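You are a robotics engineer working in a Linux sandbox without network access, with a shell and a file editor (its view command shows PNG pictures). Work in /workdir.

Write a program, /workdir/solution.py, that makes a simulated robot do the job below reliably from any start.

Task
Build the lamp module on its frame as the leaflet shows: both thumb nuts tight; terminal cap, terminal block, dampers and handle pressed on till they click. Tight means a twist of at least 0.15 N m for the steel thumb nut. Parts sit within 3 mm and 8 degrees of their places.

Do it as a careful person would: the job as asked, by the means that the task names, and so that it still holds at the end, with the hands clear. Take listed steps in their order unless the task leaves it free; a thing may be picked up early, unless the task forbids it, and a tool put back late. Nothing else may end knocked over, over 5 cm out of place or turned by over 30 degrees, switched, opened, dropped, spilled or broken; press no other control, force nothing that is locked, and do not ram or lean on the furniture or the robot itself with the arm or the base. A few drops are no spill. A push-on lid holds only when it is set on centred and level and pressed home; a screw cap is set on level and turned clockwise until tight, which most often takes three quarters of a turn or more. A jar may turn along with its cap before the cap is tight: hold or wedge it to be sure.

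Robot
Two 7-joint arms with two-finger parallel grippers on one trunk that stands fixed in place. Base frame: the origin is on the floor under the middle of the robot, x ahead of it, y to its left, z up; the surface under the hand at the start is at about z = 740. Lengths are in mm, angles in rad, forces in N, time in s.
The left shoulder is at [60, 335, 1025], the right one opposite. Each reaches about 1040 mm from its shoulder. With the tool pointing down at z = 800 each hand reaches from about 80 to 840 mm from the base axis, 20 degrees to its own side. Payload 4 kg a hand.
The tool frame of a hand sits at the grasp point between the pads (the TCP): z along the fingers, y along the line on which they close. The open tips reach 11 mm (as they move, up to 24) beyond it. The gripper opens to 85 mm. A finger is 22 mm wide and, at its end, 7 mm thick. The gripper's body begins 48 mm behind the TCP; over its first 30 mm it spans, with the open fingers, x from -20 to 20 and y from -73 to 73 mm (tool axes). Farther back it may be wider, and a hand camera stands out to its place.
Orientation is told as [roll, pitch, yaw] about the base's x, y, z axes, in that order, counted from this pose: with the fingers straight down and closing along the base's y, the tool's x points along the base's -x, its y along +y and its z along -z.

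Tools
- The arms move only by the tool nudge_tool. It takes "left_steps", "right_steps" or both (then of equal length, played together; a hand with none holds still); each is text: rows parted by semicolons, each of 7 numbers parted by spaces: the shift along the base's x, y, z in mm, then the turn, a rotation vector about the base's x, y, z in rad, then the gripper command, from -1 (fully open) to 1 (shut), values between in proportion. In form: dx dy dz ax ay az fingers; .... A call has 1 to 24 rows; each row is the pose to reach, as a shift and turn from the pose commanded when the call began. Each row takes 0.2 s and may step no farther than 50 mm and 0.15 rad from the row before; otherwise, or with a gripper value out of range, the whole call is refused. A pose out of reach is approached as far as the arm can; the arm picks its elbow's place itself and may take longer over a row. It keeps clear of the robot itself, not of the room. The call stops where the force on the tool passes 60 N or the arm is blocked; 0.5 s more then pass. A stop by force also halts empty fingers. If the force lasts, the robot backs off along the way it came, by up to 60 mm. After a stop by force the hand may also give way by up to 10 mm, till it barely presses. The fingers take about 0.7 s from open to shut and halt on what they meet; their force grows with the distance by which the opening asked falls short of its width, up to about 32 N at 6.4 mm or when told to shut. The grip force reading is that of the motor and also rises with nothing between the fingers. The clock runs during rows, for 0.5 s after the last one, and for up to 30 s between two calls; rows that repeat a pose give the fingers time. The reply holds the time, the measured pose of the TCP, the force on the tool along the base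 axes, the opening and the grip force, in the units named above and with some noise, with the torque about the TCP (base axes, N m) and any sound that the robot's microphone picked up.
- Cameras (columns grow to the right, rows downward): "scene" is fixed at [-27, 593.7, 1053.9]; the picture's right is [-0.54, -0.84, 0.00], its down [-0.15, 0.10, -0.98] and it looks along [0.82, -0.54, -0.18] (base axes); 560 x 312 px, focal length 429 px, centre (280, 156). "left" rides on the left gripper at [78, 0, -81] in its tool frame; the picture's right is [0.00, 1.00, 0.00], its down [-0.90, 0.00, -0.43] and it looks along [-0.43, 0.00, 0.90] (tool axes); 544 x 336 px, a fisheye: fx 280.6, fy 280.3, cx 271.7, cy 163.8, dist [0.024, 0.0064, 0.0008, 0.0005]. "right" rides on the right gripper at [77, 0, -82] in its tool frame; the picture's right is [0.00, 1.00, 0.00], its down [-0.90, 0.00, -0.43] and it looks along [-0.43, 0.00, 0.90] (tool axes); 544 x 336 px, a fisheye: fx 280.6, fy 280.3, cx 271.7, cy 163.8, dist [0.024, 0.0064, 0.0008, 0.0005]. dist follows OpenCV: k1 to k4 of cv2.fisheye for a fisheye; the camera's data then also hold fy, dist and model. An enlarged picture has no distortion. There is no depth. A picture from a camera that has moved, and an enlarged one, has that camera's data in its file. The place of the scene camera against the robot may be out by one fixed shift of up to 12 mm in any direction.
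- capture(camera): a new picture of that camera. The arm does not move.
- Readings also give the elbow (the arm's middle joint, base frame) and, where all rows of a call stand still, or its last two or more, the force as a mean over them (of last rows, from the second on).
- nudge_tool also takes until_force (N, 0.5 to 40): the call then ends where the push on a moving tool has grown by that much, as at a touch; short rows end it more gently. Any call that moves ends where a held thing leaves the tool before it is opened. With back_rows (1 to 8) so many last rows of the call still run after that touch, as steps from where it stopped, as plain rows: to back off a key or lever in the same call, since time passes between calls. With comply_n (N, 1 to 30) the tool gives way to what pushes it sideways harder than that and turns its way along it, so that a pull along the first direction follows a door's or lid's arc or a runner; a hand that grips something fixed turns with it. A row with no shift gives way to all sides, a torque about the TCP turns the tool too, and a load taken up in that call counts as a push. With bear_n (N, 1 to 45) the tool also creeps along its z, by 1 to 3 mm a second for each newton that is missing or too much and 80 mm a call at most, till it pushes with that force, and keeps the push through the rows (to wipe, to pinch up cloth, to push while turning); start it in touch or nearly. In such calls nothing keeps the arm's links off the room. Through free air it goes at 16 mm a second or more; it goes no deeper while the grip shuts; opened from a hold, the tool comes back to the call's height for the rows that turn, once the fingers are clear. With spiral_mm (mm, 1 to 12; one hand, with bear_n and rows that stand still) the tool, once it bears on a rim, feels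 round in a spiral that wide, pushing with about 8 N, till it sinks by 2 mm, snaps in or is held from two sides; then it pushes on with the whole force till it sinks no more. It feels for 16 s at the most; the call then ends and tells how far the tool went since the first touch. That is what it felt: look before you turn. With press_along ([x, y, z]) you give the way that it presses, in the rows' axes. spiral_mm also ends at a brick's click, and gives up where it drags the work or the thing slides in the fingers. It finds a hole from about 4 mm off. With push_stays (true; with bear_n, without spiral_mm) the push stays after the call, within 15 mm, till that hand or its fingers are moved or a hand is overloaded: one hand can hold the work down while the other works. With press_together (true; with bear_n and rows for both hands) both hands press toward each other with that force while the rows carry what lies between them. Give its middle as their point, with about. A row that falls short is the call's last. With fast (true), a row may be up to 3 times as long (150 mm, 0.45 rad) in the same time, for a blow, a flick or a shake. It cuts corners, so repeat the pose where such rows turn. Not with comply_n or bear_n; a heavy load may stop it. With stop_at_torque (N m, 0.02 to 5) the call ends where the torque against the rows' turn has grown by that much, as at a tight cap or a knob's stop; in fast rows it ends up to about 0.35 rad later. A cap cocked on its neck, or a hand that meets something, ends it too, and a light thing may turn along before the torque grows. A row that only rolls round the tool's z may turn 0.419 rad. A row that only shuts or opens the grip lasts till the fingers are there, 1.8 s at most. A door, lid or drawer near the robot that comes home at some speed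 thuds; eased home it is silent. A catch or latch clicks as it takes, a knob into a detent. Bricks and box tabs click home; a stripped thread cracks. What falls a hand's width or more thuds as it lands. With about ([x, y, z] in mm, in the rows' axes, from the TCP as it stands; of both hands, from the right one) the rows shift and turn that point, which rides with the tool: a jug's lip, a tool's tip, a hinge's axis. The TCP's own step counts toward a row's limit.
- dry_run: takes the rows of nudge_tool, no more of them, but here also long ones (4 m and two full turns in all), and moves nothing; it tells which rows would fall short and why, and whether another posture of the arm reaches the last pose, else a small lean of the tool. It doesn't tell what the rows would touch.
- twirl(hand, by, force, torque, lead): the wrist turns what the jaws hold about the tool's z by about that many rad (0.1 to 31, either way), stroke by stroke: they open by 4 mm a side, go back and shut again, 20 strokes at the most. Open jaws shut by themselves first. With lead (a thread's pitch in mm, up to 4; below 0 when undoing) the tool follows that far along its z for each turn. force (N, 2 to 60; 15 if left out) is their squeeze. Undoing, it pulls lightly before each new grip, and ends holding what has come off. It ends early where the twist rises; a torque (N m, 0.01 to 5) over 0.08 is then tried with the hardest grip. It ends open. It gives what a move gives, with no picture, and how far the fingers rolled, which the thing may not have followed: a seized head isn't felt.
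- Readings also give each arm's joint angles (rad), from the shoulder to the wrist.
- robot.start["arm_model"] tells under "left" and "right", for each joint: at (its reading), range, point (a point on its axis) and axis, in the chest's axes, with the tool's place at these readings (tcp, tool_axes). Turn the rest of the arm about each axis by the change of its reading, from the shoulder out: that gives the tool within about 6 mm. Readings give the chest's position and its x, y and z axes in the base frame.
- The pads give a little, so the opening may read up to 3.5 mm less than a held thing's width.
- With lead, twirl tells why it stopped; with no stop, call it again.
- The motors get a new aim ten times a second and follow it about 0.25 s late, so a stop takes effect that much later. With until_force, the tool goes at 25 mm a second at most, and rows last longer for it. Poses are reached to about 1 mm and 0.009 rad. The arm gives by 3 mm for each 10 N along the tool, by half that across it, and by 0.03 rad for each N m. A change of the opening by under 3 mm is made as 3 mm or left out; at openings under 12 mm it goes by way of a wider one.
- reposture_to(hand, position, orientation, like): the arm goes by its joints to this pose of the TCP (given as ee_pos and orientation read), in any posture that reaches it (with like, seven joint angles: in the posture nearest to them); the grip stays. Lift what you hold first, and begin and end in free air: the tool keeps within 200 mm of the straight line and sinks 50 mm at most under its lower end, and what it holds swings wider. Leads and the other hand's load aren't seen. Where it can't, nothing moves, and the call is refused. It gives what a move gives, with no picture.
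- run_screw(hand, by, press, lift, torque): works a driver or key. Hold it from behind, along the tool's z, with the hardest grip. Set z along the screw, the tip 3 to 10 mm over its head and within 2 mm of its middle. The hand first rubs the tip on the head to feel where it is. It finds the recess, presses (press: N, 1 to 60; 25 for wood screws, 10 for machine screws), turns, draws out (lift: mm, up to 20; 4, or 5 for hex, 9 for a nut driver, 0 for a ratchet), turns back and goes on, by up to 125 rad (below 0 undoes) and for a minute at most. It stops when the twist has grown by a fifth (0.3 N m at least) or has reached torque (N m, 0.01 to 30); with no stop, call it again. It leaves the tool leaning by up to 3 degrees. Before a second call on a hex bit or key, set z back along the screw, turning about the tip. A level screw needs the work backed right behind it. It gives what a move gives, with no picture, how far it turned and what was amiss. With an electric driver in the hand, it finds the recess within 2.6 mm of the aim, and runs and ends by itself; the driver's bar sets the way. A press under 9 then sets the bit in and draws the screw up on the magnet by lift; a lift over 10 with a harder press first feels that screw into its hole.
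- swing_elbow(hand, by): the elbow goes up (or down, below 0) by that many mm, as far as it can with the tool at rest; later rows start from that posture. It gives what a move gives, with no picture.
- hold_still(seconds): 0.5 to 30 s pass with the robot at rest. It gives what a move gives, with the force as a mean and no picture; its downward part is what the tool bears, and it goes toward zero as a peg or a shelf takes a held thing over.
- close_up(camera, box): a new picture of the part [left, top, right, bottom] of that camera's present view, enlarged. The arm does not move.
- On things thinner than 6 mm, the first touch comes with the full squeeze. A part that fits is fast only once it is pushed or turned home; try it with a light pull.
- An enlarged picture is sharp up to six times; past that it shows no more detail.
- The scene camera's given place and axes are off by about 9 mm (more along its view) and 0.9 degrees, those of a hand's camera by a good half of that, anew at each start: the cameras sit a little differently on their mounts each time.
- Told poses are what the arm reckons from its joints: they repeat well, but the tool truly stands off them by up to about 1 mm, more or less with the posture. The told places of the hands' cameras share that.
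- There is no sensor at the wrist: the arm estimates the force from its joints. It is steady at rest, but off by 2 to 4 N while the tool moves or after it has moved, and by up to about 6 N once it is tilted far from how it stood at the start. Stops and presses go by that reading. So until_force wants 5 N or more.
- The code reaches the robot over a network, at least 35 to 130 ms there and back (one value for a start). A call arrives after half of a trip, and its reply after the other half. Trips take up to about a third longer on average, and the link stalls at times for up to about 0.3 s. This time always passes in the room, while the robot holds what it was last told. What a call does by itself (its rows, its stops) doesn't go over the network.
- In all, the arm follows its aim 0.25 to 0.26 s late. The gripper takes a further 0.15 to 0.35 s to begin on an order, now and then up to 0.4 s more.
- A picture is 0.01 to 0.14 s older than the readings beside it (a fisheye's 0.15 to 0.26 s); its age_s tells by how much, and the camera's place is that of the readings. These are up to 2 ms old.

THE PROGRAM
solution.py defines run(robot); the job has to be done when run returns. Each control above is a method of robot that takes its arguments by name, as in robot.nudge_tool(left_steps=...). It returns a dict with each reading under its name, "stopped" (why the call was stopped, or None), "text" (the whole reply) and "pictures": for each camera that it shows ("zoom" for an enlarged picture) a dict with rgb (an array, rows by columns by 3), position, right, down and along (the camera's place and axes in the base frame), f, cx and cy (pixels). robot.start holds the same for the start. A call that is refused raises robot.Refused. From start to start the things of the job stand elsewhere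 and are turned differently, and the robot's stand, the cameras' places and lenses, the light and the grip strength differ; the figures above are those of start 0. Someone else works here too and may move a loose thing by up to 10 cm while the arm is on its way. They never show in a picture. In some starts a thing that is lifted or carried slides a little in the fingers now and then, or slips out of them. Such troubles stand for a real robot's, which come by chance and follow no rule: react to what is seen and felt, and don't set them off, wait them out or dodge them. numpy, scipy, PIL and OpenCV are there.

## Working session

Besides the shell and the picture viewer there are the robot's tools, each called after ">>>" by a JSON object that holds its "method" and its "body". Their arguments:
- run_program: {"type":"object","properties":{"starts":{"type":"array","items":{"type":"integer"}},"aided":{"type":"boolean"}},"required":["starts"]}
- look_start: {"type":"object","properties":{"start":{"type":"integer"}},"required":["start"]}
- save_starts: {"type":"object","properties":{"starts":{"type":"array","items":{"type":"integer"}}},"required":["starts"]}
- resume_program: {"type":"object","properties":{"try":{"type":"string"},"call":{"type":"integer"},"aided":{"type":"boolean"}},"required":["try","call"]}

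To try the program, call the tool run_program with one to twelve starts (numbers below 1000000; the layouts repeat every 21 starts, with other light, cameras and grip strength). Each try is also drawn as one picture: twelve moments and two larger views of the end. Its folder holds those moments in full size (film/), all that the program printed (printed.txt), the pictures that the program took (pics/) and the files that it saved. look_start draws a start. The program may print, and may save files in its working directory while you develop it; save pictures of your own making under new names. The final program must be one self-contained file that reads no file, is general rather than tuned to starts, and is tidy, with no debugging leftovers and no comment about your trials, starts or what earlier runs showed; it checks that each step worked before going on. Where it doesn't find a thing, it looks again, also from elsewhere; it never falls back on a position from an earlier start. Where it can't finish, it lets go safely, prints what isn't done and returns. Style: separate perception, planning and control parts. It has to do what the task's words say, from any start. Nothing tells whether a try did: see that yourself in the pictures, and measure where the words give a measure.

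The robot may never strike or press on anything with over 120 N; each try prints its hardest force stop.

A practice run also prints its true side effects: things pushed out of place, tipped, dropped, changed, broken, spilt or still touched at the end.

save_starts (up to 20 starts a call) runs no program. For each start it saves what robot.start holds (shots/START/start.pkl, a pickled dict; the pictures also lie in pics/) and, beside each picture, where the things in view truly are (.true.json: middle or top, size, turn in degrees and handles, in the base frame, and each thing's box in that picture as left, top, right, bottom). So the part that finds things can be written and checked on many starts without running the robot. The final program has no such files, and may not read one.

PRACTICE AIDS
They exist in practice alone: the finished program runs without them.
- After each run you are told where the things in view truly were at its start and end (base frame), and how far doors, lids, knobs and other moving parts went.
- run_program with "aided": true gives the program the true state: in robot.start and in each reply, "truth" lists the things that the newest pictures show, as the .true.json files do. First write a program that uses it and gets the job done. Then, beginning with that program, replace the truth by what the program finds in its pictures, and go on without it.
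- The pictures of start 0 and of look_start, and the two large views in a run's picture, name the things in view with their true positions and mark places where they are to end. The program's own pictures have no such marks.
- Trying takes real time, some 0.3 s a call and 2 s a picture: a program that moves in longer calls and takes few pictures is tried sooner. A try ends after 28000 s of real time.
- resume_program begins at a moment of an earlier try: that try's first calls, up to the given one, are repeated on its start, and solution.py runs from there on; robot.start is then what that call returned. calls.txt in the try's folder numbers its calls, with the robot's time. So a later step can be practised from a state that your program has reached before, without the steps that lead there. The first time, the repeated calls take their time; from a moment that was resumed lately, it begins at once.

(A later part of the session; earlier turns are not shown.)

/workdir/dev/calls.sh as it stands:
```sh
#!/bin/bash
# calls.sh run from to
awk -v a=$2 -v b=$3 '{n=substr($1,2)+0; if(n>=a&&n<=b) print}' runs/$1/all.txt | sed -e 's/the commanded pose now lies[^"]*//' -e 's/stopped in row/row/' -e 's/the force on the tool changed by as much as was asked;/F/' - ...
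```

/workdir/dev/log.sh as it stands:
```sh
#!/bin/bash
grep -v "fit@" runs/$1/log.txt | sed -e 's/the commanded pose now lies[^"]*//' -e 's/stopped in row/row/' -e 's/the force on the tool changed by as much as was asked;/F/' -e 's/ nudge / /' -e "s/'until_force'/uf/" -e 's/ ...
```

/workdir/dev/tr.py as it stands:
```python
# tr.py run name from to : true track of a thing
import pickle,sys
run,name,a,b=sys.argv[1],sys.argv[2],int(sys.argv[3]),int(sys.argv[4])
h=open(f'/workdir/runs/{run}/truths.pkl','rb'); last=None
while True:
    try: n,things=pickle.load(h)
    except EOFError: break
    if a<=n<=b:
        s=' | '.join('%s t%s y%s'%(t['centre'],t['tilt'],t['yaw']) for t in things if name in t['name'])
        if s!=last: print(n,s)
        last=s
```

>>> {"method": "run_program", "body": {"starts": [22,23,25,26,27,28,30,31,32,33,34,35], "aided": true}}

```text
start 22: the program ran to its end; ended at 1761 s after 912 calls; force stops 0; side effects: none; picture: runs/018_start22/film.png
truly, at the start (base frame, mm): lamp frame middle [693.0, 31.0, 759.0], turned -62.0 degrees; front glass middle [561.0, 85.0, 745.0], turned -117.0 degrees; vent screen middle [758.0, -179.0, 762.0], turned -2.0 degrees; vent screen middle [756.0, -214.0, 762.0], turned -2.0 degrees; reflector lamp middle [746.0, 177.0, 768.0], turned -105.0 degrees; clamp plate middle [790.0, 308.0, 747.0], turned -94.0 degrees; air duct middle [755.0, -252.0, 764.0], turned -2.0 degrees; hour counter card middle [754.0, -289.0, 762.0], turned -2.0 degrees; steel thumb nut middle [674.0, 297.0, 755.0], turned -85.0 degrees; blue damper middle [593.0, -114.0, 748.0], turned -104.0 degrees; steel thumb nut middle [592.0, 331.0, 755.0], turned -55.0 degrees; blue damper middle [565.0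, -165.0, 748.0], turned -105.0 degrees; terminal cap middle [858.0, 118.0, 748.0], turned -70.0 degrees; terminal block middle [650.0, -136.0, 752.0], turned -90.0 degrees; lamp handle middle [665.0, -231.0, 759.0], turned -54.0 degrees; slotted parts holder middle [756.0, -234.0, 748.0], turned -92.0 degrees
truly, at the end (base frame, mm): lamp frame middle [666.0, 46.0, 759.0], turned -81.0 degrees; front glass middle [665.0, 49.0, 751.0], turned -81.0 degrees; vent screen middle [701.0, 55.0, 760.0], turned -81.0 degrees; vent screen middle [631.0, 43.0, 760.0], turned -81.0 degrees; reflector lamp middle [666.0, 49.0, 788.0], turned -81.0 degrees; clamp plate middle [665.0, 50.0, 774.0], turned -81.0 degrees; air duct middle [675.0, -6.0, 762.0], turned 9.0 degrees; hour counter card middle [659.0, -29.0, 760.0], turned 9.0 degrees; steel thumb nut middle [672.0, 12.0, 784.0], turned -75.0 degrees; blue damper middle [626.0, 97.0, 754.0], turned -110.0 degrees; steel thumb nut middle [660.0, 87.0, 783.0], turned 122.0 degrees; blue damper middle [688.0, 107.0, 754.0], turned -140.0 degrees; terminal cap middle [666.0, 49.0, 816.0], turned -164.0 degrees; terminal block middle [698.0, -23.0, 758.0], turned -82.0 degrees; lamp handle middle [654.0, 118.0, 766.0], turned 99.0 degrees; slotted parts holder middle [756.0, -234.0, 748.0], turned -92.0 degrees
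thumb nut: the thumb nut is not where it was
The lamp module is built.

start 23: the program ran to its end; ended at 1563 s after 861 calls; force stops 0; side effects: none; picture: runs/018_start23/film.png
truly, at the start (base frame, mm): lamp frame middle [729.0, 22.0, 759.0], turned -98.0 degrees; front glass middle [621.0, 175.0, 745.0], turned -100.0 degrees; vent screen middle [748.0, -180.0, 762.0], turned -6.0 degrees; vent screen middle [744.0, -215.0, 762.0], turned -6.0 degrees; reflector lamp middle [605.0, 84.0, 768.0], turned -80.0 degrees; clamp plate middle [764.0, 310.0, 747.0], turned -111.0 degrees; air duct middle [741.0, -253.0, 764.0], turned -6.0 degrees; hour counter card middle [737.0, -289.0, 762.0], turned -6.0 degrees; steel thumb nut middle [644.0, 270.0, 755.0], turned -101.0 degrees; blue damper middle [543.0, -41.0, 748.0], turned -74.0 degrees; steel thumb nut middle [597.0, 374.0, 755.0], turned -67.0 degrees; blue damper middle [577.0, -93.0, 748.0], turned -108.0 degrees; terminal cap middle [689.0, 167.0, 748.0], turned -94.0 degrees; terminal block middle [621.0, -22.0, 752.0], turned -98.0 degrees; lamp handle middle [656.0, -195.0, 759.0], turned -66.0 degrees; slotted parts holder middle [742.0, -235.0, 748.0], turned -96.0 degrees
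truly, at the end (base frame, mm): lamp frame middle [710.0, 36.0, 759.0], turned -92.0 degrees; front glass middle [710.0, 40.0, 751.0], turned -92.0 degrees; vent screen middle [674.0, 41.0, 760.0], turned -92.0 degrees; vent screen middle [745.0, 38.0, 760.0], turned -92.0 degrees; reflector lamp middle [710.0, 39.0, 788.0], turned -2.0 degrees; clamp plate middle [709.0, 40.0, 774.0], turned 88.0 degrees; air duct middle [708.0, -16.0, 762.0], turned -1.0 degrees; hour counter card middle [687.0, -36.0, 760.0], turned -2.0 degrees; steel thumb nut middle [711.0, 78.0, 783.0], turned 64.0 degrees; blue damper middle [743.0, 93.0, 754.0], turned 105.0 degrees; steel thumb nut middle [709.0, 2.0, 784.0], turned -54.0 degrees; blue damper middle [681.0, 95.0, 754.0], turned -68.0 degrees; terminal cap middle [710.0, 39.0, 816.0], turned -49.0 degrees; terminal block middle [727.0, -37.0, 758.0], turned -92.0 degrees; lamp handle middle [712.0, 110.0, 766.0], turned -92.0 degrees; slotted parts holder middle [742.0, -234.0, 748.0], turned -96.0 degrees
front glass: the front glass is not where it was
damper: the damper lies awkwardly in the hand
The lamp module is built.

start 25: the program ran to its end; ended at 1328 s after 714 calls; force stops 0; side effects: none; picture: runs/018_start25/film.png
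truly, at the start (base frame, mm): lamp frame middle [725.0, 67.0, 759.0], turned -72.0 degrees; front glass middle [561.0, 106.0, 745.0], turned -98.0 degrees; vent screen middle [762.0, -116.0, 762.0], turned -9.0 degrees; vent screen middle [756.0, -151.0, 762.0], turned -9.0 degrees; reflector lamp middle [716.0, 209.0, 768.0], turned -94.0 degrees; clamp plate middle [750.0, 319.0, 747.0], turned -71.0 degrees; air duct middle [750.0, -188.0, 764.0], turned -9.0 degrees; hour counter card middle [744.0, -225.0, 762.0], turned -9.0 degrees; steel thumb nut middle [567.0, 221.0, 755.0], turned -124.0 degrees; blue damper middle [614.0, -74.0, 748.0], turned -76.0 degrees; steel thumb nut middle [532.0, 314.0, 755.0], turned -88.0 degrees; blue damper middle [605.0, -198.0, 748.0], turned -106.0 degrees; terminal cap middle [836.0, 217.0, 748.0], turned -123.0 degrees; terminal block middle [556.0, -5.0, 752.0], turned -62.0 degrees; lamp handle middle [537.0, -139.0, 759.0], turned -58.0 degrees; slotted parts holder middle [753.0, -170.0, 748.0], turned -99.0 degrees
truly, at the end (base frame, mm): lamp frame middle [693.0, 44.0, 759.0], turned -92.0 degrees; front glass middle [693.0, 48.0, 751.0], turned -92.0 degrees; vent screen middle [729.0, 47.0, 760.0], turned -92.0 degrees; vent screen middle [658.0, 49.0, 760.0], turned -92.0 degrees; reflector lamp middle [693.0, 47.0, 788.0], turned -2.0 degrees; clamp plate middle [693.0, 49.0, 774.0], turned -92.0 degrees; air duct middle [691.0, -8.0, 762.0], turned -2.0 degrees; hour counter card middle [670.0, -28.0, 760.0], turned -1.0 degrees; steel thumb nut middle [692.0, 10.0, 784.0], turned -140.0 degrees; blue damper middle [664.0, 103.0, 754.0], turned 3.0 degrees; steel thumb nut middle [695.0, 86.0,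 784.0], turned 113.0 degrees; blue damper middle [726.0, 101.0, 754.0], turned -18.0 degrees; terminal cap middle [694.0, 47.0, 816.0], turned 147.0 degrees; terminal block middle [710.0, -29.0, 758.0], turned -92.0 degrees; lamp handle middle [696.0, 118.0, 766.0], turned -92.0 degrees; slotted parts holder middle [753.0, -170.0, 748.0], turned -100.0 degrees
The lamp module is built.

start 26: the program ran to its end; ended at 1683 s after 841 calls; force stops 0; side effects: none; picture: runs/018_start26/film.png
truly, at the start (base frame, mm): lamp frame middle [666.0, 55.0, 759.0], turned -118.0 degrees; front glass middle [664.0, 198.0, 745.0], turned -79.0 degrees; vent screen middle [769.0, -154.0, 762.0], turned -3.0 degrees; vent screen middle [767.0, -189.0, 762.0], turned -3.0 degrees; reflector lamp middle [829.0, 104.0, 768.0], turned -108.0 degrees; clamp plate middle [810.0, 317.0, 747.0], turned -99.0 degrees; air duct middle [765.0, -227.0, 764.0], turned -3.0 degrees; hour counter card middle [763.0, -264.0, 762.0], turned -3.0 degrees; steel thumb nut middle [568.0, 271.0, 755.0], turned -127.0 degrees; blue damper middle [574.0, -122.0, 748.0], turned -91.0 degrees; steel thumb nut middle [550.0, 322.0, 755.0], turned -127.0 degrees; blue damper middle [545.0, -45.0, 748.0], turned -105.0 degrees; terminal cap middle [740.0, 235.0, 748.0], turned -91.0 degrees; terminal block middle [791.0, -56.0, 752.0], turned -121.0 degrees; lamp handle middle [637.0, -215.0, 759.0], turned -96.0 degrees; slotted parts holder middle [766.0, -209.0, 748.0], turned -93.0 degrees
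truly, at the end (base frame, mm): lamp frame middle [662.0, 50.0, 759.0], turned -100.0 degrees; front glass middle [663.0, 54.0, 751.0], turned -100.0 degrees; vent screen middle [698.0, 47.0, 760.0], turned -100.0 degrees; vent screen middle [628.0, 59.0, 760.0], turned -100.0 degrees; reflector lamp middle [663.0, 53.0, 788.0], turned -100.0 degrees; clamp plate middle [662.0, 54.0, 774.0], turned 80.0 degrees; air duct middle [712.0, -199.0, 750.0], turned 42.0 degrees; hour counter card middle [763.0, -264.0, 762.0], turned -3.0 degrees; steel thumb nut middle [656.0, 16.0, 784.0], turned -137.0 degrees; blue damper middle [574.0, -122.0, 748.0], turned -91.0 degrees; steel thumb nut middle [669.0, 91.0, 783.0], turned 42.0 degrees; blue damper middle [545.0, -45.0, 748.0], turned -105.0 degrees; terminal cap middle [663.0, 53.0, 816.0], turned -103.0 degrees; terminal block middle [791.0, -56.0, 752.0], turned -121.0 degrees; lamp handle middle [637.0, -215.0, 759.0], turned -96.0 degrees; slotted parts holder middle [767.0, -209.0, 748.0], turned -93.0 degrees
thumb nut: the thumb nut does not come tight
air duct: the right hand was stopped: stopped in row 6 (right hand): the held thing left the tool; the commanded pose is now the measured one
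air duct: no air duct is seen
air duct: no air duct is seen
Not done: air duct, terminal block, hour counter card, damper, damper, handle

start 27: the program ran to its end; ended at 1417 s after 745 calls; force stops 0; side effects: none; picture: runs/018_start27/film.png
truly, at the start (base frame, mm): lamp frame middle [707.0, 63.0, 759.0], turned -63.0 degrees; front glass middle [550.0, 134.0, 745.0], turned -107.0 degrees; vent screen middle [753.0, -89.0, 762.0], turned 0.0 degrees; vent screen middle [753.0, -124.0, 762.0], turned 0.0 degrees; reflector lamp middle [683.0, 212.0, 768.0], turned -81.0 degrees; clamp plate middle [708.0, 368.0, 747.0], turned -57.0 degrees; air duct middle [753.0, -162.0, 764.0], turned 0.0 degrees; hour counter card middle [753.0, -199.0, 762.0], turned 0.0 degrees; steel thumb nut middle [696.0, 275.0, 755.0], turned -76.0 degrees; blue damper middle [647.0, -127.0, 748.0], turned -70.0 degrees; steel thumb nut middle [542.0, 246.0, 755.0], turned -115.0 degrees; blue damper middle [671.0, -73.0, 748.0], turned -68.0 degrees; terminal cap middle [792.0, 198.0, 748.0], turned -80.0 degrees; terminal block middle [573.0, -33.0, 752.0], turned -98.0 degrees; lamp handle middle [560.0, -201.0, 759.0], turned -105.0 degrees; slotted parts holder middle [753.0, -144.0, 748.0], turned -90.0 degrees
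truly, at the end (base frame, mm): lamp frame middle [676.0, 56.0, 759.0], turned -80.0 degrees; front glass middle [675.0, 60.0, 751.0], turned -80.0 degrees; vent screen middle [640.0, 53.0, 760.0], turned -80.0 degrees; reflector lamp middle [675.0, 59.0, 788.0], turned -80.0 degrees; clamp plate middle [674.0, 60.0, 774.0], turned -81.0 degrees; air duct middle [684.0, 4.0, 762.0], turned 9.0 degrees; hour counter card middle [668.0, -19.0, 760.0], turned 10.0 degrees; steel thumb nut middle [681.0, 22.0, 784.0], turned -54.0 degrees; blue damper middle [697.0, 118.0, 754.0], turned -134.0 degrees; steel thumb nut middle [669.0, 97.0, 783.0], turned 60.0 degrees; blue damper middle [635.0, 108.0, 754.0], turned -74.0 degrees; terminal cap middle [675.0, 59.0, 816.0], turned -175.0 degrees; terminal block middle [707.0, -12.0, 758.0], turned -81.0 degrees; lamp handle middle [663.0, 128.0, 766.0], turned -81.0 degrees; slotted parts holder middle [753.0, -144.0, 748.0], turned -89.0 degrees
The lamp module is built.

start 28: the program ran to its end; ended at 336 s after 281 calls; force stops 0; side effects: relamp bulb on the floor; picture: runs/018_start28/film.png
truly, at the start (base frame, mm): lamp frame middle [699.0, 52.0, 759.0], turned -122.0 degrees; front glass middle [550.0, 143.0, 745.0], turned -101.0 degrees; vent screen middle [798.0, -174.0, 762.0], turned -25.0 degrees; vent screen middle [783.0, -206.0, 762.0], turned -25.0 degrees; reflector lamp middle [714.0, 230.0, 768.0], turned -94.0 degrees; clamp plate middle [769.0, 358.0, 747.0], turned -109.0 degrees; air duct middle [767.0, -241.0, 764.0], turned -25.0 degrees; hour counter card middle [752.0, -274.0, 762.0], turned -25.0 degrees; steel thumb nut middle [555.0, 216.0, 755.0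], turned -89.0 degrees; blue damper middle [547.0, -113.0, 748.0], turned -103.0 degrees; steel thumb nut middle [559.0, 280.0, 755.0], turned -108.0 degrees; blue damper middle [654.0, -82.0, 748.0], turned -83.0 degrees; terminal cap middle [847.0, 104.0, 748.0], turned -110.0 degrees; terminal block middle [723.0, -90.0, 752.0], turned -71.0 degrees; lamp handle middle [600.0, -192.0, 759.0], turned -112.0 degrees; slotted parts holder middle [775.0, -224.0, 748.0], turned -115.0 degrees
truly, at the end (base frame, mm): lamp frame middle [665.0, 52.0, 759.0], turned -103.0 degrees; front glass middle [666.0, 55.0, 751.0], turned -103.0 degrees; vent screen middle [798.0, -174.0, 762.0], turned -25.0 degrees; vent screen middle [783.0, -206.0, 762.0], turned -25.0 degrees; reflector lamp middle [-134.0, 243.0, 28.0], turned 37.0 degrees; clamp plate middle [769.0, 358.0, 747.0], turned -109.0 degrees; air duct middle [767.0, -241.0, 764.0], turned -25.0 degrees; hour counter card middle [752.0, -274.0, 762.0], turned -25.0 degrees; steel thumb nut middle [555.0, 216.0, 755.0], turned -89.0 degrees; blue damper middle [547.0, -113.0, 748.0], turned -103.0 degrees; steel thumb nut middle [559.0, 280.0, 755.0], turned -108.0 degrees; blue damper middle [654.0, -82.0, 748.0], turned -83.0 degrees; terminal cap middle [847.0, 104.0, 748.0], turned -110.0 degrees; terminal block middle [723.0, -90.0, 752.0], turned -71.0 degrees; lamp handle middle [600.0, -192.0, 759.0], turned -112.0 degrees; slotted parts holder middle [775.0, -224.0, 748.0], turned -115.0 degrees
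lamp: the lamp has slipped from the fingers
lamp: no lamp is seen
lamp: no lamp is seen
Not done: lamp, vent screen, vent screen, clamp plate, thumb nut, thumb nut, terminal cap, air duct, terminal block, hour counter card, damper, damper, handle

start 30: the program ran to its end; ended at 1399 s after 758 calls; force stops 0; side effects: none; picture: runs/018_start30/film.png
truly, at the start (base frame, mm): lamp frame middle [680.0, 39.0, 759.0], turned -63.0 degrees; front glass middle [548.0, 205.0, 745.0], turned -74.0 degrees; vent screen middle [742.0, -173.0, 762.0], turned 0.0 degrees; vent screen middle [742.0, -208.0, 762.0], turned 0.0 degrees; reflector lamp middle [743.0, 204.0, 768.0], turned -95.0 degrees; clamp plate middle [795.0, 357.0, 747.0], turned -108.0 degrees; air duct middle [742.0, -246.0, 764.0], turned 0.0 degrees; hour counter card middle [741.0, -283.0, 762.0], turned 0.0 degrees; steel thumb nut middle [579.0, 273.0, 755.0], turned -91.0 degrees; blue damper middle [563.0, -88.0, 748.0], turned -92.0 degrees; steel thumb nut middle [690.0, 338.0, 755.0], turned -68.0 degrees; blue damper middle [605.0, -196.0, 748.0], turned -82.0 degrees; terminal cap middle [822.0, 230.0, 748.0], turned -82.0 degrees; terminal block middle [676.0, -130.0, 752.0], turned -97.0 degrees; lamp handle middle [603.0, -256.0, 759.0], turned -96.0 degrees; slotted parts holder middle [742.0, -228.0, 748.0], turned -90.0 degrees
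truly, at the end (base frame, mm): lamp frame middle [664.0, 43.0, 759.0], turned -81.0 degrees; front glass middle [663.0, 47.0, 751.0], turned -172.0 degrees; vent screen middle [698.0, 52.0, 760.0], turned -81.0 degrees; vent screen middle [628.0, 42.0, 760.0], turned -81.0 degrees; reflector lamp middle [663.0, 47.0, 788.0], turned -81.0 degrees; clamp plate middle [663.0, 48.0, 774.0], turned 98.0 degrees; air duct middle [672.0, -9.0, 762.0], turned 9.0 degrees; hour counter card middle [655.0, -31.0, 760.0], turned 8.0 degrees; steel thumb nut middle [669.0, 9.0, 784.0], turned -83.0 degrees; blue damper middle [625.0, 96.0, 754.0], turned 7.0 degrees; steel thumb nut middle [658.0, 84.0, 783.0], turned 116.0 degrees; blue damper middle [686.0, 105.0, 754.0], turned -165.0 degrees; terminal cap middle [663.0, 47.0, 816.0], turned 166.0 degrees; terminal block middle [694.0, -25.0, 758.0], turned -82.0 degrees; lamp handle middle [653.0, 116.0, 766.0], turned -81.0 degrees; slotted parts holder middle [741.0, -228.0, 748.0], turned -90.0 degrees
front glass: the fingers did not close on the front glass
The lamp module is built.

start 31: the program ran to its end; ended at 2225 s after 994 calls; force stops 0; side effects: none; picture: runs/018_start31/film.png
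truly, at the start (base frame, mm): lamp frame middle [668.0, 26.0, 759.0], turned -114.0 degrees; front glass middle [564.0, 193.0, 745.0], turned -63.0 degrees; vent screen middle [751.0, -124.0, 762.0], turned 24.0 degrees; vent screen middle [766.0, -156.0, 762.0], turned 24.0 degrees; reflector lamp middle [796.0, 173.0, 768.0], turned -102.0 degrees; clamp plate middle [707.0, 299.0, 747.0], turned -100.0 degrees; air duct middle [781.0, -191.0, 764.0], turned 24.0 degrees; hour counter card middle [797.0, -224.0, 762.0], turned 24.0 degrees; steel thumb nut middle [672.0, 154.0, 755.0], turned -99.0 degrees; blue damper middle [544.0, -29.0, 748.0], turned -65.0 degrees; steel thumb nut middle [606.0, 276.0, 755.0], turned -125.0 degrees; blue damper middle [558.0, -116.0, 748.0], turned -107.0 degrees; terminal cap middle [705.0, 206.0, 748.0], turned -82.0 degrees; terminal block middle [677.0, -128.0, 752.0], turned -94.0 degrees; lamp handle middle [651.0, -259.0, 759.0], turned -110.0 degrees; slotted parts holder middle [774.0, -174.0, 748.0], turned -66.0 degrees
truly, at the end (base frame, mm): lamp frame middle [662.0, 19.0, 759.0], turned -96.0 degrees; front glass middle [663.0, 23.0, 751.0], turned -96.0 degrees; vent screen middle [627.0, 26.0, 760.0], turned 84.0 degrees; vent screen middle [698.0, 19.0, 760.0], turned 84.0 degrees; reflector lamp middle [663.0, 22.0, 788.0], turned -96.0 degrees; clamp plate middle [662.0, 23.0, 774.0], turned -96.0 degrees; air duct middle [781.0, -191.0, 764.0], turned 24.0 degrees; hour counter card middle [797.0, -224.0, 762.0], turned 24.0 degrees; steel thumb nut middle [659.0, -15.0, 784.0], turned -119.0 degrees; blue damper middle [544.0, -29.0, 748.0], turned -65.0 degrees; steel thumb nut middle [667.0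, 60.0, 784.0], turned 67.0 degrees; blue damper middle [558.0, -116.0, 748.0], turned -107.0 degrees; terminal cap middle [705.0, 206.0, 748.0], turned -82.0 degrees; terminal block middle [677.0, -128.0, 752.0], turned -94.0 degrees; lamp handle middle [651.0, -259.0, 759.0], turned -110.0 degrees; slotted parts holder middle [774.0, -174.0, 748.0], turned -66.0 degrees
lamp: the lamp is not where it was
thumb nut: the thumb nut does not come tight
thumb nut: the thumb nut does not come tight
thumb nut: the thumb nut does not come tight
Not done: thumb nut, terminal cap, air duct, terminal block, hour counter card, damper, damper, handle

start 32: the program ran to its end; ended at 1815 s after 928 calls; force stops 0; side effects: none; picture: runs/018_start32/film.png
truly, at the start (base frame, mm): lamp frame middle [663.0, 42.0, 759.0], turned -86.0 degrees; front glass middle [640.0, 195.0, 745.0], turned -89.0 degrees; vent screen middle [748.0, -182.0, 762.0], turned 3.0 degrees; vent screen middle [750.0, -217.0, 762.0], turned 3.0 degrees; reflector lamp middle [737.0, 197.0, 768.0], turned -80.0 degrees; clamp plate middle [735.0, 299.0, 747.0], turned -80.0 degrees; air duct middle [751.0, -255.0, 764.0], turned 3.0 degrees; hour counter card middle [753.0, -292.0, 762.0], turned 3.0 degrees; steel thumb nut middle [570.0, 242.0, 755.0], turned -74.0 degrees; blue damper middle [576.0, -3.0, 748.0], turned -63.0 degrees; steel thumb nut middle [572.0, 296.0, 755.0], turned -81.0 degrees; blue damper middle [676.0, -126.0, 748.0], turned -86.0 degrees; terminal cap middle [752.0, 104.0, 748.0], turned -123.0 degrees; terminal block middle [708.0, -74.0, 752.0], turned -80.0 degrees; lamp handle middle [661.0, -264.0, 759.0], turned -112.0 degrees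; slotted parts holder middle [751.0, -237.0, 748.0], turned -87.0 degrees
truly, at the end (base frame, mm): lamp frame middle [665.0, 44.0, 759.0], turned -85.0 degrees; front glass middle [665.0, 48.0, 751.0], turned -85.0 degrees; vent screen middle [701.0, 51.0, 760.0], turned -85.0 degrees; vent screen middle [630.0, 45.0, 760.0], turned -85.0 degrees; reflector lamp middle [665.0, 48.0, 788.0], turned -85.0 degrees; clamp plate middle [665.0, 49.0, 774.0], turned -86.0 degrees; air duct middle [669.0, -8.0, 762.0], turned 4.0 degrees; hour counter card middle [651.0, -30.0, 760.0], turned 4.0 degrees; steel thumb nut middle [668.0, 10.0, 784.0], turned -69.0 degrees; blue damper middle [630.0, 99.0, 754.0], turned 18.0 degrees; steel thumb nut middle [662.0, 86.0, 783.0], turned 92.0 degrees; blue damper middle [692.0, 104.0, 754.0], turned -172.0 degrees; terminal cap middle [665.0, 48.0, 816.0], turned 136.0 degrees; terminal block middle [691.0, -26.0, 758.0], turned -86.0 degrees; lamp handle middle [660.0, 118.0, 766.0], turned -85.0 degrees; slotted parts holder middle [751.0, -237.0, 748.0], turned -88.0 degrees
thumb nut: the thumb nut does not come tight
The lamp module is built.

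start 33: the program ran to its end; ended at 1504 s after 800 calls; force stops 0; side effects: none; picture: runs/018_start33/film.png
truly, at the start (base frame, mm): lamp frame middle [677.0, 60.0, 759.0], turned -111.0 degrees; front glass middle [604.0, 202.0, 745.0], turned -100.0 degrees; vent screen middle [772.0, -178.0, 762.0], turned 2.0 degrees; vent screen middle [774.0, -213.0, 762.0], turned 2.0 degrees; reflector lamp middle [699.0, 224.0, 768.0], turned -101.0 degrees; clamp plate middle [730.0, 332.0, 747.0], turned -95.0 degrees; air duct middle [775.0, -251.0, 764.0], turned 2.0 degrees; hour counter card middle [776.0, -288.0, 762.0], turned 2.0 degrees; steel thumb nut middle [538.0, 238.0, 755.0], turned -89.0 degrees; blue damper middle [664.0, -168.0, 748.0], turned -120.0 degrees; steel thumb nut middle [596.0, 263.0, 755.0], turned -110.0 degrees; blue damper middle [566.0, -161.0, 748.0], turned -93.0 degrees; terminal cap middle [802.0, 240.0, 748.0], turned -121.0 degrees; terminal block middle [723.0, -110.0, 752.0], turned -77.0 degrees; lamp handle middle [550.0, -110.0, 759.0], turned -59.0 degrees
truly, at the end (base frame, mm): lamp frame middle [666.0, 55.0, 759.0], turned -98.0 degrees; front glass middle [666.0, 59.0, 751.0], turned -98.0 degrees; vent screen middle [701.0, 54.0, 760.0], turned -98.0 degrees; vent screen middle [631.0, 64.0, 760.0], turned -98.0 degrees; reflector lamp middle [666.0, 59.0, 788.0], turned -8.0 degrees; clamp plate middle [666.0, 60.0, 774.0], turned -98.0 degrees; air duct middle [658.0, 4.0, 762.0], turned -8.0 degrees; hour counter card middle [636.0, -13.0, 760.0], turned -9.0 degrees; steel thumb nut middle [672.0, 97.0, 783.0], turned 84.0 degrees; blue damper middle [705.0, 108.0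, 754.0], turned -37.0 degrees; steel thumb nut middle [661.0, 21.0, 784.0], turned -120.0 degrees; blue damper middle [643.0, 117.0, 754.0], turned -58.0 degrees; terminal cap middle [666.0, 59.0, 816.0], turned 127.0 degrees; terminal block middle [675.0, -19.0, 758.0], turned -99.0 degrees; lamp handle middle [676.0, 128.0, 766.0], turned -98.0 degrees; slotted parts holder middle [774.0, -233.0, 748.0], turned -88.0 degrees
The lamp module is built.

start 34: the program ran to its end; ended at 1598 s after 873 calls; force stops 0; side effects: none; picture: runs/018_start34/film.png
truly, at the start (base frame, mm): lamp frame middle [745.0, 73.0, 759.0], turned -116.0 degrees; front glass middle [640.0, 216.0, 745.0], turned -78.0 degrees; vent screen middle [757.0, -83.0, 762.0], turned -6.0 degrees; vent screen middle [753.0, -118.0, 762.0], turned -6.0 degrees; reflector lamp middle [702.0, 222.0, 768.0], turned -88.0 degrees; clamp plate middle [765.0, 348.0, 747.0], turned -102.0 degrees; air duct middle [749.0, -155.0, 764.0], turned -6.0 degrees; hour counter card middle [745.0, -192.0, 762.0], turned -6.0 degrees; steel thumb nut middle [555.0, 257.0, 755.0], turned -91.0 degrees; blue damper middle [611.0, 17.0, 748.0], turned -117.0 degrees; steel thumb nut middle [644.0, 316.0, 755.0], turned -82.0 degrees; blue damper middle [612.0, -156.0, 748.0], turned -104.0 degrees; terminal cap middle [765.0, 233.0, 748.0], turned -120.0 degrees; terminal block middle [552.0, -110.0, 752.0], turned -53.0 degrees; lamp handle middle [548.0, -161.0, 759.0], turned -96.0 degrees; slotted parts holder middle [751.0, -137.0, 748.0], turned -96.0 degrees
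truly, at the end (base frame, mm): lamp frame middle [711.0, 67.0, 759.0], turned -97.0 degrees; front glass middle [711.0, 71.0, 751.0], turned 173.0 degrees; vent screen middle [746.0, 67.0, 760.0], turned -97.0 degrees; vent screen middle [676.0, 75.0, 760.0], turned -97.0 degrees; reflector lamp middle [711.0, 71.0, 788.0], turned -97.0 degrees; clamp plate middle [711.0, 72.0, 774.0], turned 83.0 degrees; air duct middle [704.0, 15.0, 762.0], turned -7.0 degrees; hour counter card middle [682.0, -2.0, 760.0], turned -7.0 degrees; steel thumb nut middle [716.0, 109.0, 783.0], turned 83.0 degrees; blue damper middle [687.0, 128.0, 754.0], turned -48.0 degrees; steel thumb nut middle [706.0, 33.0, 784.0], turned -88.0 degrees; blue damper middle [749.0, 121.0, 754.0], turned -37.0 degrees; terminal cap middle [711.0, 71.0, 816.0], turned 115.0 degrees; terminal block middle [721.0, -7.0, 758.0], turned -98.0 degrees; lamp handle middle [720.0, 140.0, 766.0], turned -97.0 degrees; slotted parts holder middle [751.0, -137.0, 748.0], turned -97.0 degrees
damper: the damper does not go into its seat
The lamp module is built.

start 35: the program ran to its end; ended at 1420 s after 733 calls; force stops 0; side effects: none; picture: runs/018_start35/film.png
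truly, at the start (base frame, mm): lamp frame middle [693.0, 60.0, 759.0], turned -68.0 degrees; front glass middle [536.0, 129.0, 745.0], turned -107.0 degrees; vent screen middle [741.0, -183.0, 762.0], turned 20.0 degrees; vent screen middle [753.0, -216.0, 762.0], turned 20.0 degrees; reflector lamp middle [751.0, 213.0, 768.0], turned -93.0 degrees; clamp plate middle [747.0, 365.0, 747.0], turned -81.0 degrees; air duct middle [765.0, -252.0, 764.0], turned 20.0 degrees; hour counter card middle [778.0, -287.0, 762.0], turned 20.0 degrees; steel thumb nut middle [545.0, 247.0, 755.0], turned -53.0 degrees; blue damper middle [657.0, -131.0, 748.0], turned -127.0 degrees; steel thumb nut middle [664.0, 379.0, 755.0], turned -84.0 degrees; blue damper middle [580.0, -37.0, 748.0], turned -62.0 degrees; terminal cap middle [699.0, 246.0, 748.0], turned -93.0 degrees; terminal block middle [791.0, -71.0, 752.0], turned -82.0 degrees; lamp handle middle [539.0, -145.0, 759.0], turned -54.0 degrees; slotted parts holder middle [759.0, -235.0, 748.0], turned -70.0 degrees
truly, at the end (base frame, mm): lamp frame middle [667.0, 54.0, 759.0], turned -86.0 degrees; front glass middle [667.0, 57.0, 751.0], turned -86.0 degrees; vent screen middle [631.0, 55.0, 760.0], turned -85.0 degrees; vent screen middle [702.0, 60.0, 760.0], turned 94.0 degrees; reflector lamp middle [667.0, 57.0, 788.0], turned -86.0 degrees; clamp plate middle [666.0, 58.0, 774.0], turned -86.0 degrees; air duct middle [671.0, 1.0, 762.0], turned -176.0 degrees; hour counter card middle [653.0, -20.0, 760.0], turned 5.0 degrees; steel thumb nut middle [664.0, 95.0, 784.0], turned 141.0 degrees; blue damper middle [694.0, 113.0, 754.0], turned 163.0 degrees; steel thumb nut middle [670.0, 19.0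, 784.0], turned -79.0 degrees; blue damper middle [632.0, 109.0, 754.0], turned 17.0 degrees; terminal cap middle [667.0, 57.0, 816.0], turned -104.0 degrees; terminal block middle [693.0, -17.0, 758.0], turned -87.0 degrees; lamp handle middle [662.0, 127.0, 766.0], turned -86.0 degrees; slotted parts holder middle [759.0, -235.0, 748.0], turned -70.0 degrees
The lamp module is built.
```

```bash
cd /workdir && cat > dev/sum.py <<'EOF'
# sum.py run... : one line per run
import re,sys,glob
import numpy as np
for run in sys.argv[1:]:
  for d in sorted(glob.glob(f'/workdir/runs/{run}*/')):
    L=open(d+'log.txt').read().split('\n'); out=[]; cur=None; tries=0; name=''
    for i,l in enumerate(L):
        if l.startswith('MOUNT'): name=l.split(' (')[0].split()[-1][:4]; tries=0
        if l.startswith('  GRIP'): cur=None
        m=re.match(r'\s+load #(\d+) \((.*)\)',l)
        if m:
            v=np.array([float(x) for x in m.group(2).replace('|','').split()])
            if cur is not None:
                e=v-cur
                if abs(e[2])>.9 or abs(e[3])>.03 or abs(e[0])>.9: out.append('%s#%s slid[%.1f %.1f %.2f]'%(name,m.group(1),e[0],e[2],e[3]))
            cur=v
        if re.search(r"'until_force': 8",l):
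            tries+=1
            if tries==2: out.append(f'{name}:RETRY'+l.split()[0])
            elif tries>2: out[-1]+='+'
        if l.startswith('    press'):
            f=[x for x in l.split()[1:]]; s=[x for x in f if '*' in x]
            out.append('p'+(s[0].split(',')[2][:-1] if s else 'NONE'))
        if l.startswith('!!'): out.append(f'!{name}{l.split()[2]}('+l.split(': ',1)[1].replace('the ','')[:38]+')')
        if l.startswith('Traceback'): out.append('CRASH')
    print(d.split('/')[-2][-2:],*out)
EOF
python3 dev/sum.py 018_
```

```text
22 scre:RETRY#184++ plat:RETRY#234 !nut#252(thumb nut is not where it was) p23 duct:RETRY#693 bloc:RETRY#729 p17 card#766 slid[-1.1 0.3 0.02] p15 p14 p12
23 !glas#71(front glass is not where it was) cap#506 slid[-0.8 -0.2 0.08] p27 p17 card#628 slid[0.3 10.9 -0.02] damp#656 slid[-0.2 -3.9 0.01] !damp#657(damper lies awkwardly in hand) damp:RETRY#732++ p18 p27 p14
25 p18 p14 damp:RETRY#597 p15 p3 hand#683 slid[-0.3 3.1 0.00] p18
26 scre:RETRY#157 !nut#542(thumb nut does not come tight) p18 !duct#674(right hand was stopped: stopped in row) !duct#758(no air duct is seen) !duct#840(no air duct is seen)
27 scre:RETRY#182++ p13 bloc:RETRY#543+++ p22 p27 p21 p15
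28 glas:RETRY#97 !lamp#114(lamp has slipped from fingers) !lamp#198(no lamp is seen) !lamp#280(no lamp is seen)
30 !glas#75(fingers did not close on front glass) p19 p29 p22 p14 p15
31 !lamp#114(lamp is not where it was) scre:RETRY#235 !nut#594(thumb nut does not come tight) !nut#794(thumb nut does not come tight) !nut#991(thumb nut does not come tight)
32 !nut#507(thumb nut does not come tight) p27 duct:RETRY#687++++ p18 p30 p18 p27
33 scre:RETRY#184 plat#203 slid[1.0 0.2 0.01] p24 duct:RETRY#573 bloc:RETRY#608+ p24 card#653 slid[-0.5 -0.5 0.03] p15 p18 p19
34 p13 p17 card#595 slid[-0.3 -1.6 0.01] p20 damp:RETRY#686++++ !damp#719(damper does not go into its seat) damp:RETRY#794+ p16 p19
35 scre:RETRY#152++ p20 p21 p28 p14 p15
```

```bash
cd /workdir && dev/log.sh 018_start28 | sed -n '/MOUNT.*lamp/,$p' | head -9; python3 dev/tr.py 018_start28 reflector 100 125; dev/calls.sh 018_start28 104 114 150; echo; dev/log.sh 018_start26 | sed -n '/MOUNT.*duct/,$p' | head -8;  N=$(grep -m1 "TROUBLE.*left the tool" runs/018_start26/log.txt | grep -o '#[0-9]*' | head -1 | tr -d '#'); python3 dev/tr.py 018_start26 duct $((N-5)) $((N+6)); dev/calls.sh 018_start26 $((N-4)) $((N+2)) 150; echo; dev/log.sh 018_start31 | grep -A100 SCREW_DOWN | grep -E "IN_SEAT|torque|SCREW|TROU" | head -60 | awk '/IN_SEAT/{printf "%s ", $7} /torque/{printf "[%s %s] ", $1, $9} /SCREW|TROU/{print ""; print $1,$2,$3}'
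```

```text
MOUNT #102 t=138 lamp (0.00 0.00 20.00 | 0.000 0.000 0.000)
  BRING #102 t=138 lamp (0.00 0.00 20.00 | 0.000 0.000 0.000)
  GRIP #102 t=138 lamp(713.54 227.82 739.76 | -0.000 0.000 1.500) plan[left w18 tip[ 0.   0.  33.5] lean0.00 c1.1]
    load #112 (0.17 0.15 57.33 | -0.002 -0.004 -2.411)
  INSERT #112 t=150 left (0.00 0.00 20.00 | 0.000 0.000 0.000) (-0.00 0.00 20.00 | -0.000 0.000 0.000)
!! TROUBLE #114 in insert: the lamp has slipped from the fingers
  CLEAR_HANDS #114 t=156
SURVEY #115 t=157
      #127 t=171.9 l {} pos=[470.2, 429.8, 930.1] yaw=2.756 F=[0.3, 1.5, -1.7] gap=62.7 ['heard: thud, thud']
100 [714.0, 230.0, 768.0] t0 y-94.0
110 [715.0, 230.0, 768.0] t0 y-94.0
113 [715.0, 230.0, 768.0] t0 y-93.0
114 [665.0, 55.0, 850.0] t0 y-9.0
116 [469.0, 432.0, 885.0] t0 y-17.0
117 [469.0, 431.0, 884.0] t0 y-17.0
#104 t=141.1 l {} pos=[664.9, 54.1, 875.1] yaw=1.34 F=[-1.9, 0.7, -1.4] gap=27.5 []
#105 t=143.4 l {} pos=[713.5, 227.9, 836.9] yaw=1.499 F=[1.2, 2.4, 2.0] gap=28.2 []
#106 t=144.5 l hold_ {'seconds': 0.5} pos=[713.5, 227.9, 837.2] yaw=1.499 F=[0.7, 2.4, 1.8] gap=28.2 []
#108 t=145.6 l {} pos=[713.2, 228.5, 826.8] yaw=1.508 F=[-1.3, 2.0, -1.6] gap=28.2 []
#109 t=147.6 l {uf: 10} pos=[713.9, 228.5, 797.0] yaw=1.499 F=[-1.5, 2.7, 0.2] gap=28.2 []
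#110 t=148.9 l {} pos=[714.0, 228.3, 797.5] yaw=1.499 F=[-1.4, 2.7, 0.9] gap=17.9 []
#111 t=150.0 l hold_ {'seconds': 0.5} pos=[714.0, 228.3, 797.5] yaw=1.499 F=[-1.2, 2.2, 1.0] gap=17.9 []
#113 t=151.7 l {} pos=[714.0, 228.2, 813.3] yaw=1.499 F=[-0.3, 3.3, 1.5] gap=4.8 []
#114 t=156.0 l {} pos=[665.1, 54.1, 895.5] yaw=2.906 F=[1.5, 2.5, -2.1] gap=4.8 []

MOUNT #662 t=1460 air duct (56.00 0.00 6.00 | 0.000 0.000 1.571)
  BRING #662 t=1460 air duct (56.00 0.00 6.00 | 0.000 0.000 1.571)
  GRIP #662 t=1460 air duct(767.15 -227.69 747.76 | 0.000 0.000 -0.054) plan[right w44 tip[ 0.  -2.  23.5] lean0.27 c1.9]
    load #672 (-4.25 0.18 44.95 | 0.262 0.000 1.563)
  INSERT #672 t=1477 right (56.00 0.00 6.00 | 0.000 0.000 1.571) (56.00 0.00 6.00 | -0.000 -0.000 1.571)
      #674 t=1480.3 r {} pos=[764.1, -232.7, 885.6] yaw=-1.621 F=[1.9, -2.7, -0.9] gap=8.8 ['row 6 (right hand): the held thing left the tool; the commanded pose is now the measured one']
!! TROUBLE #674 in insert: the right hand was stopped: row 6 (right hand): the held thing left the tool; the commanded pose is now the measured one
  CLEAR_HANDS #674 t=1480
669 [765.0, -227.0, 764.0] t0 y-3.0
670 [766.0, -227.0, 764.0] t0 y-3.0
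673 [766.0, -227.0, 779.0] t0 y-3.0
674 [712.0, -199.0, 750.0] t97 y42.0
#670 t=1475.6 r {} pos=[766.0, -234.3, 792.7] yaw=-1.622 F=[1.1, 1.3, 0.7] gap=44.0 []
#671 t=1476.7 r hold_ {'seconds': 0.5} pos=[766.0, -234.3, 792.7] yaw=-1.622 F=[1.0, 1.4, 0.8] gap=44.0 []
#673 t=1478.5 r {} pos=[766.2, -234.5, 807.0] yaw=-1.622 F=[1.5, -0.8, -2.3] gap=44.0 []
#674 t=1480.3 r {} pos=[764.1, -232.7, 885.6] yaw=-1.621 F=[1.9, -2.7, -0.9] gap=8.8 ['row 6 (right hand): the held thing left the tool; the commanded
#675 t=1481.1 r {} pos=[764.1, -232.7, 885.5] yaw=-1.621 F=[1.9, -2.6, -0.9] gap=0.0 []
#676 t=1482.8 r {} pos=[764.1, -232.7, 885.5] yaw=-1.621 F=[1.8, -2.6, -0.8] gap=62.7 []


SCREW_DOWN #298 t=411
5.36 3.93 2.59 1.08 0.36 0.46 0.30 [#365 yaw=1.85] -0.12 [#372 yaw=1.677] -0.30 [#379 yaw=2.056] 4.82 
SCREW_DOWN #413 t=714
4.99 4.15 2.55 1.53 0.85 0.78 1.01 0.82 0.68 0.81 0.84 0.90 0.76 0.85 0.88 0.71 0.95 0.78 0.77 0.85 0.80 0.85 0.81 0.76 0.75 0.88 0.65 0.70 0.87 0.63 
!! TROUBLE #594
0.02 
SCREW_DOWN #632 t=1334
0.29 [#646 yaw=-0.971] 0.65 0.89 0.91 0.81 0.76 0.85 0.78 0.68 0.77 0.73 
```

```bash
cd /workdir && ls && ls src dev && wc -l src/*.py
```

```text
dev
pics
runs
shots
solution.py
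src
start0
dev:
ba0.py
ba1.py
build.py
cal1.py
calls.sh
devhooks.py
dfing.py
dframe.py
dframe2.py
dims.py
dparts.py
dparts2.py
e1.py
e2.py
e3.py
e4.py
e5.py
explib.py
g1.py
g2.py
g3.py
g4.py
g5.py
g6.py
g7.py
g8.py
g9.py
geo.py
lib.py
log.sh
mk.sh
mont.py
moves.py
p1.py
r1.py
state9.py
sub.py
sum.py
t1.py
tr.py
x1.py
x2.py
x3.py

src:
a_base.py
b_models.py
b_parts.py
c_view.py
d_find.py
e_recognise.py
e_xmeasure.py
f_plan.py
g_arm.py
h_job.py
  192 src/a_base.py
  110 src/b_models.py
  117 src/b_parts.py
  191 src/c_view.py
   51 src/d_find.py
  172 src/e_recognise.py
   91 src/e_xmeasure.py
  347 src/f_plan.py
  196 src/g_arm.py
  290 src/h_job.py
 1757 total
```

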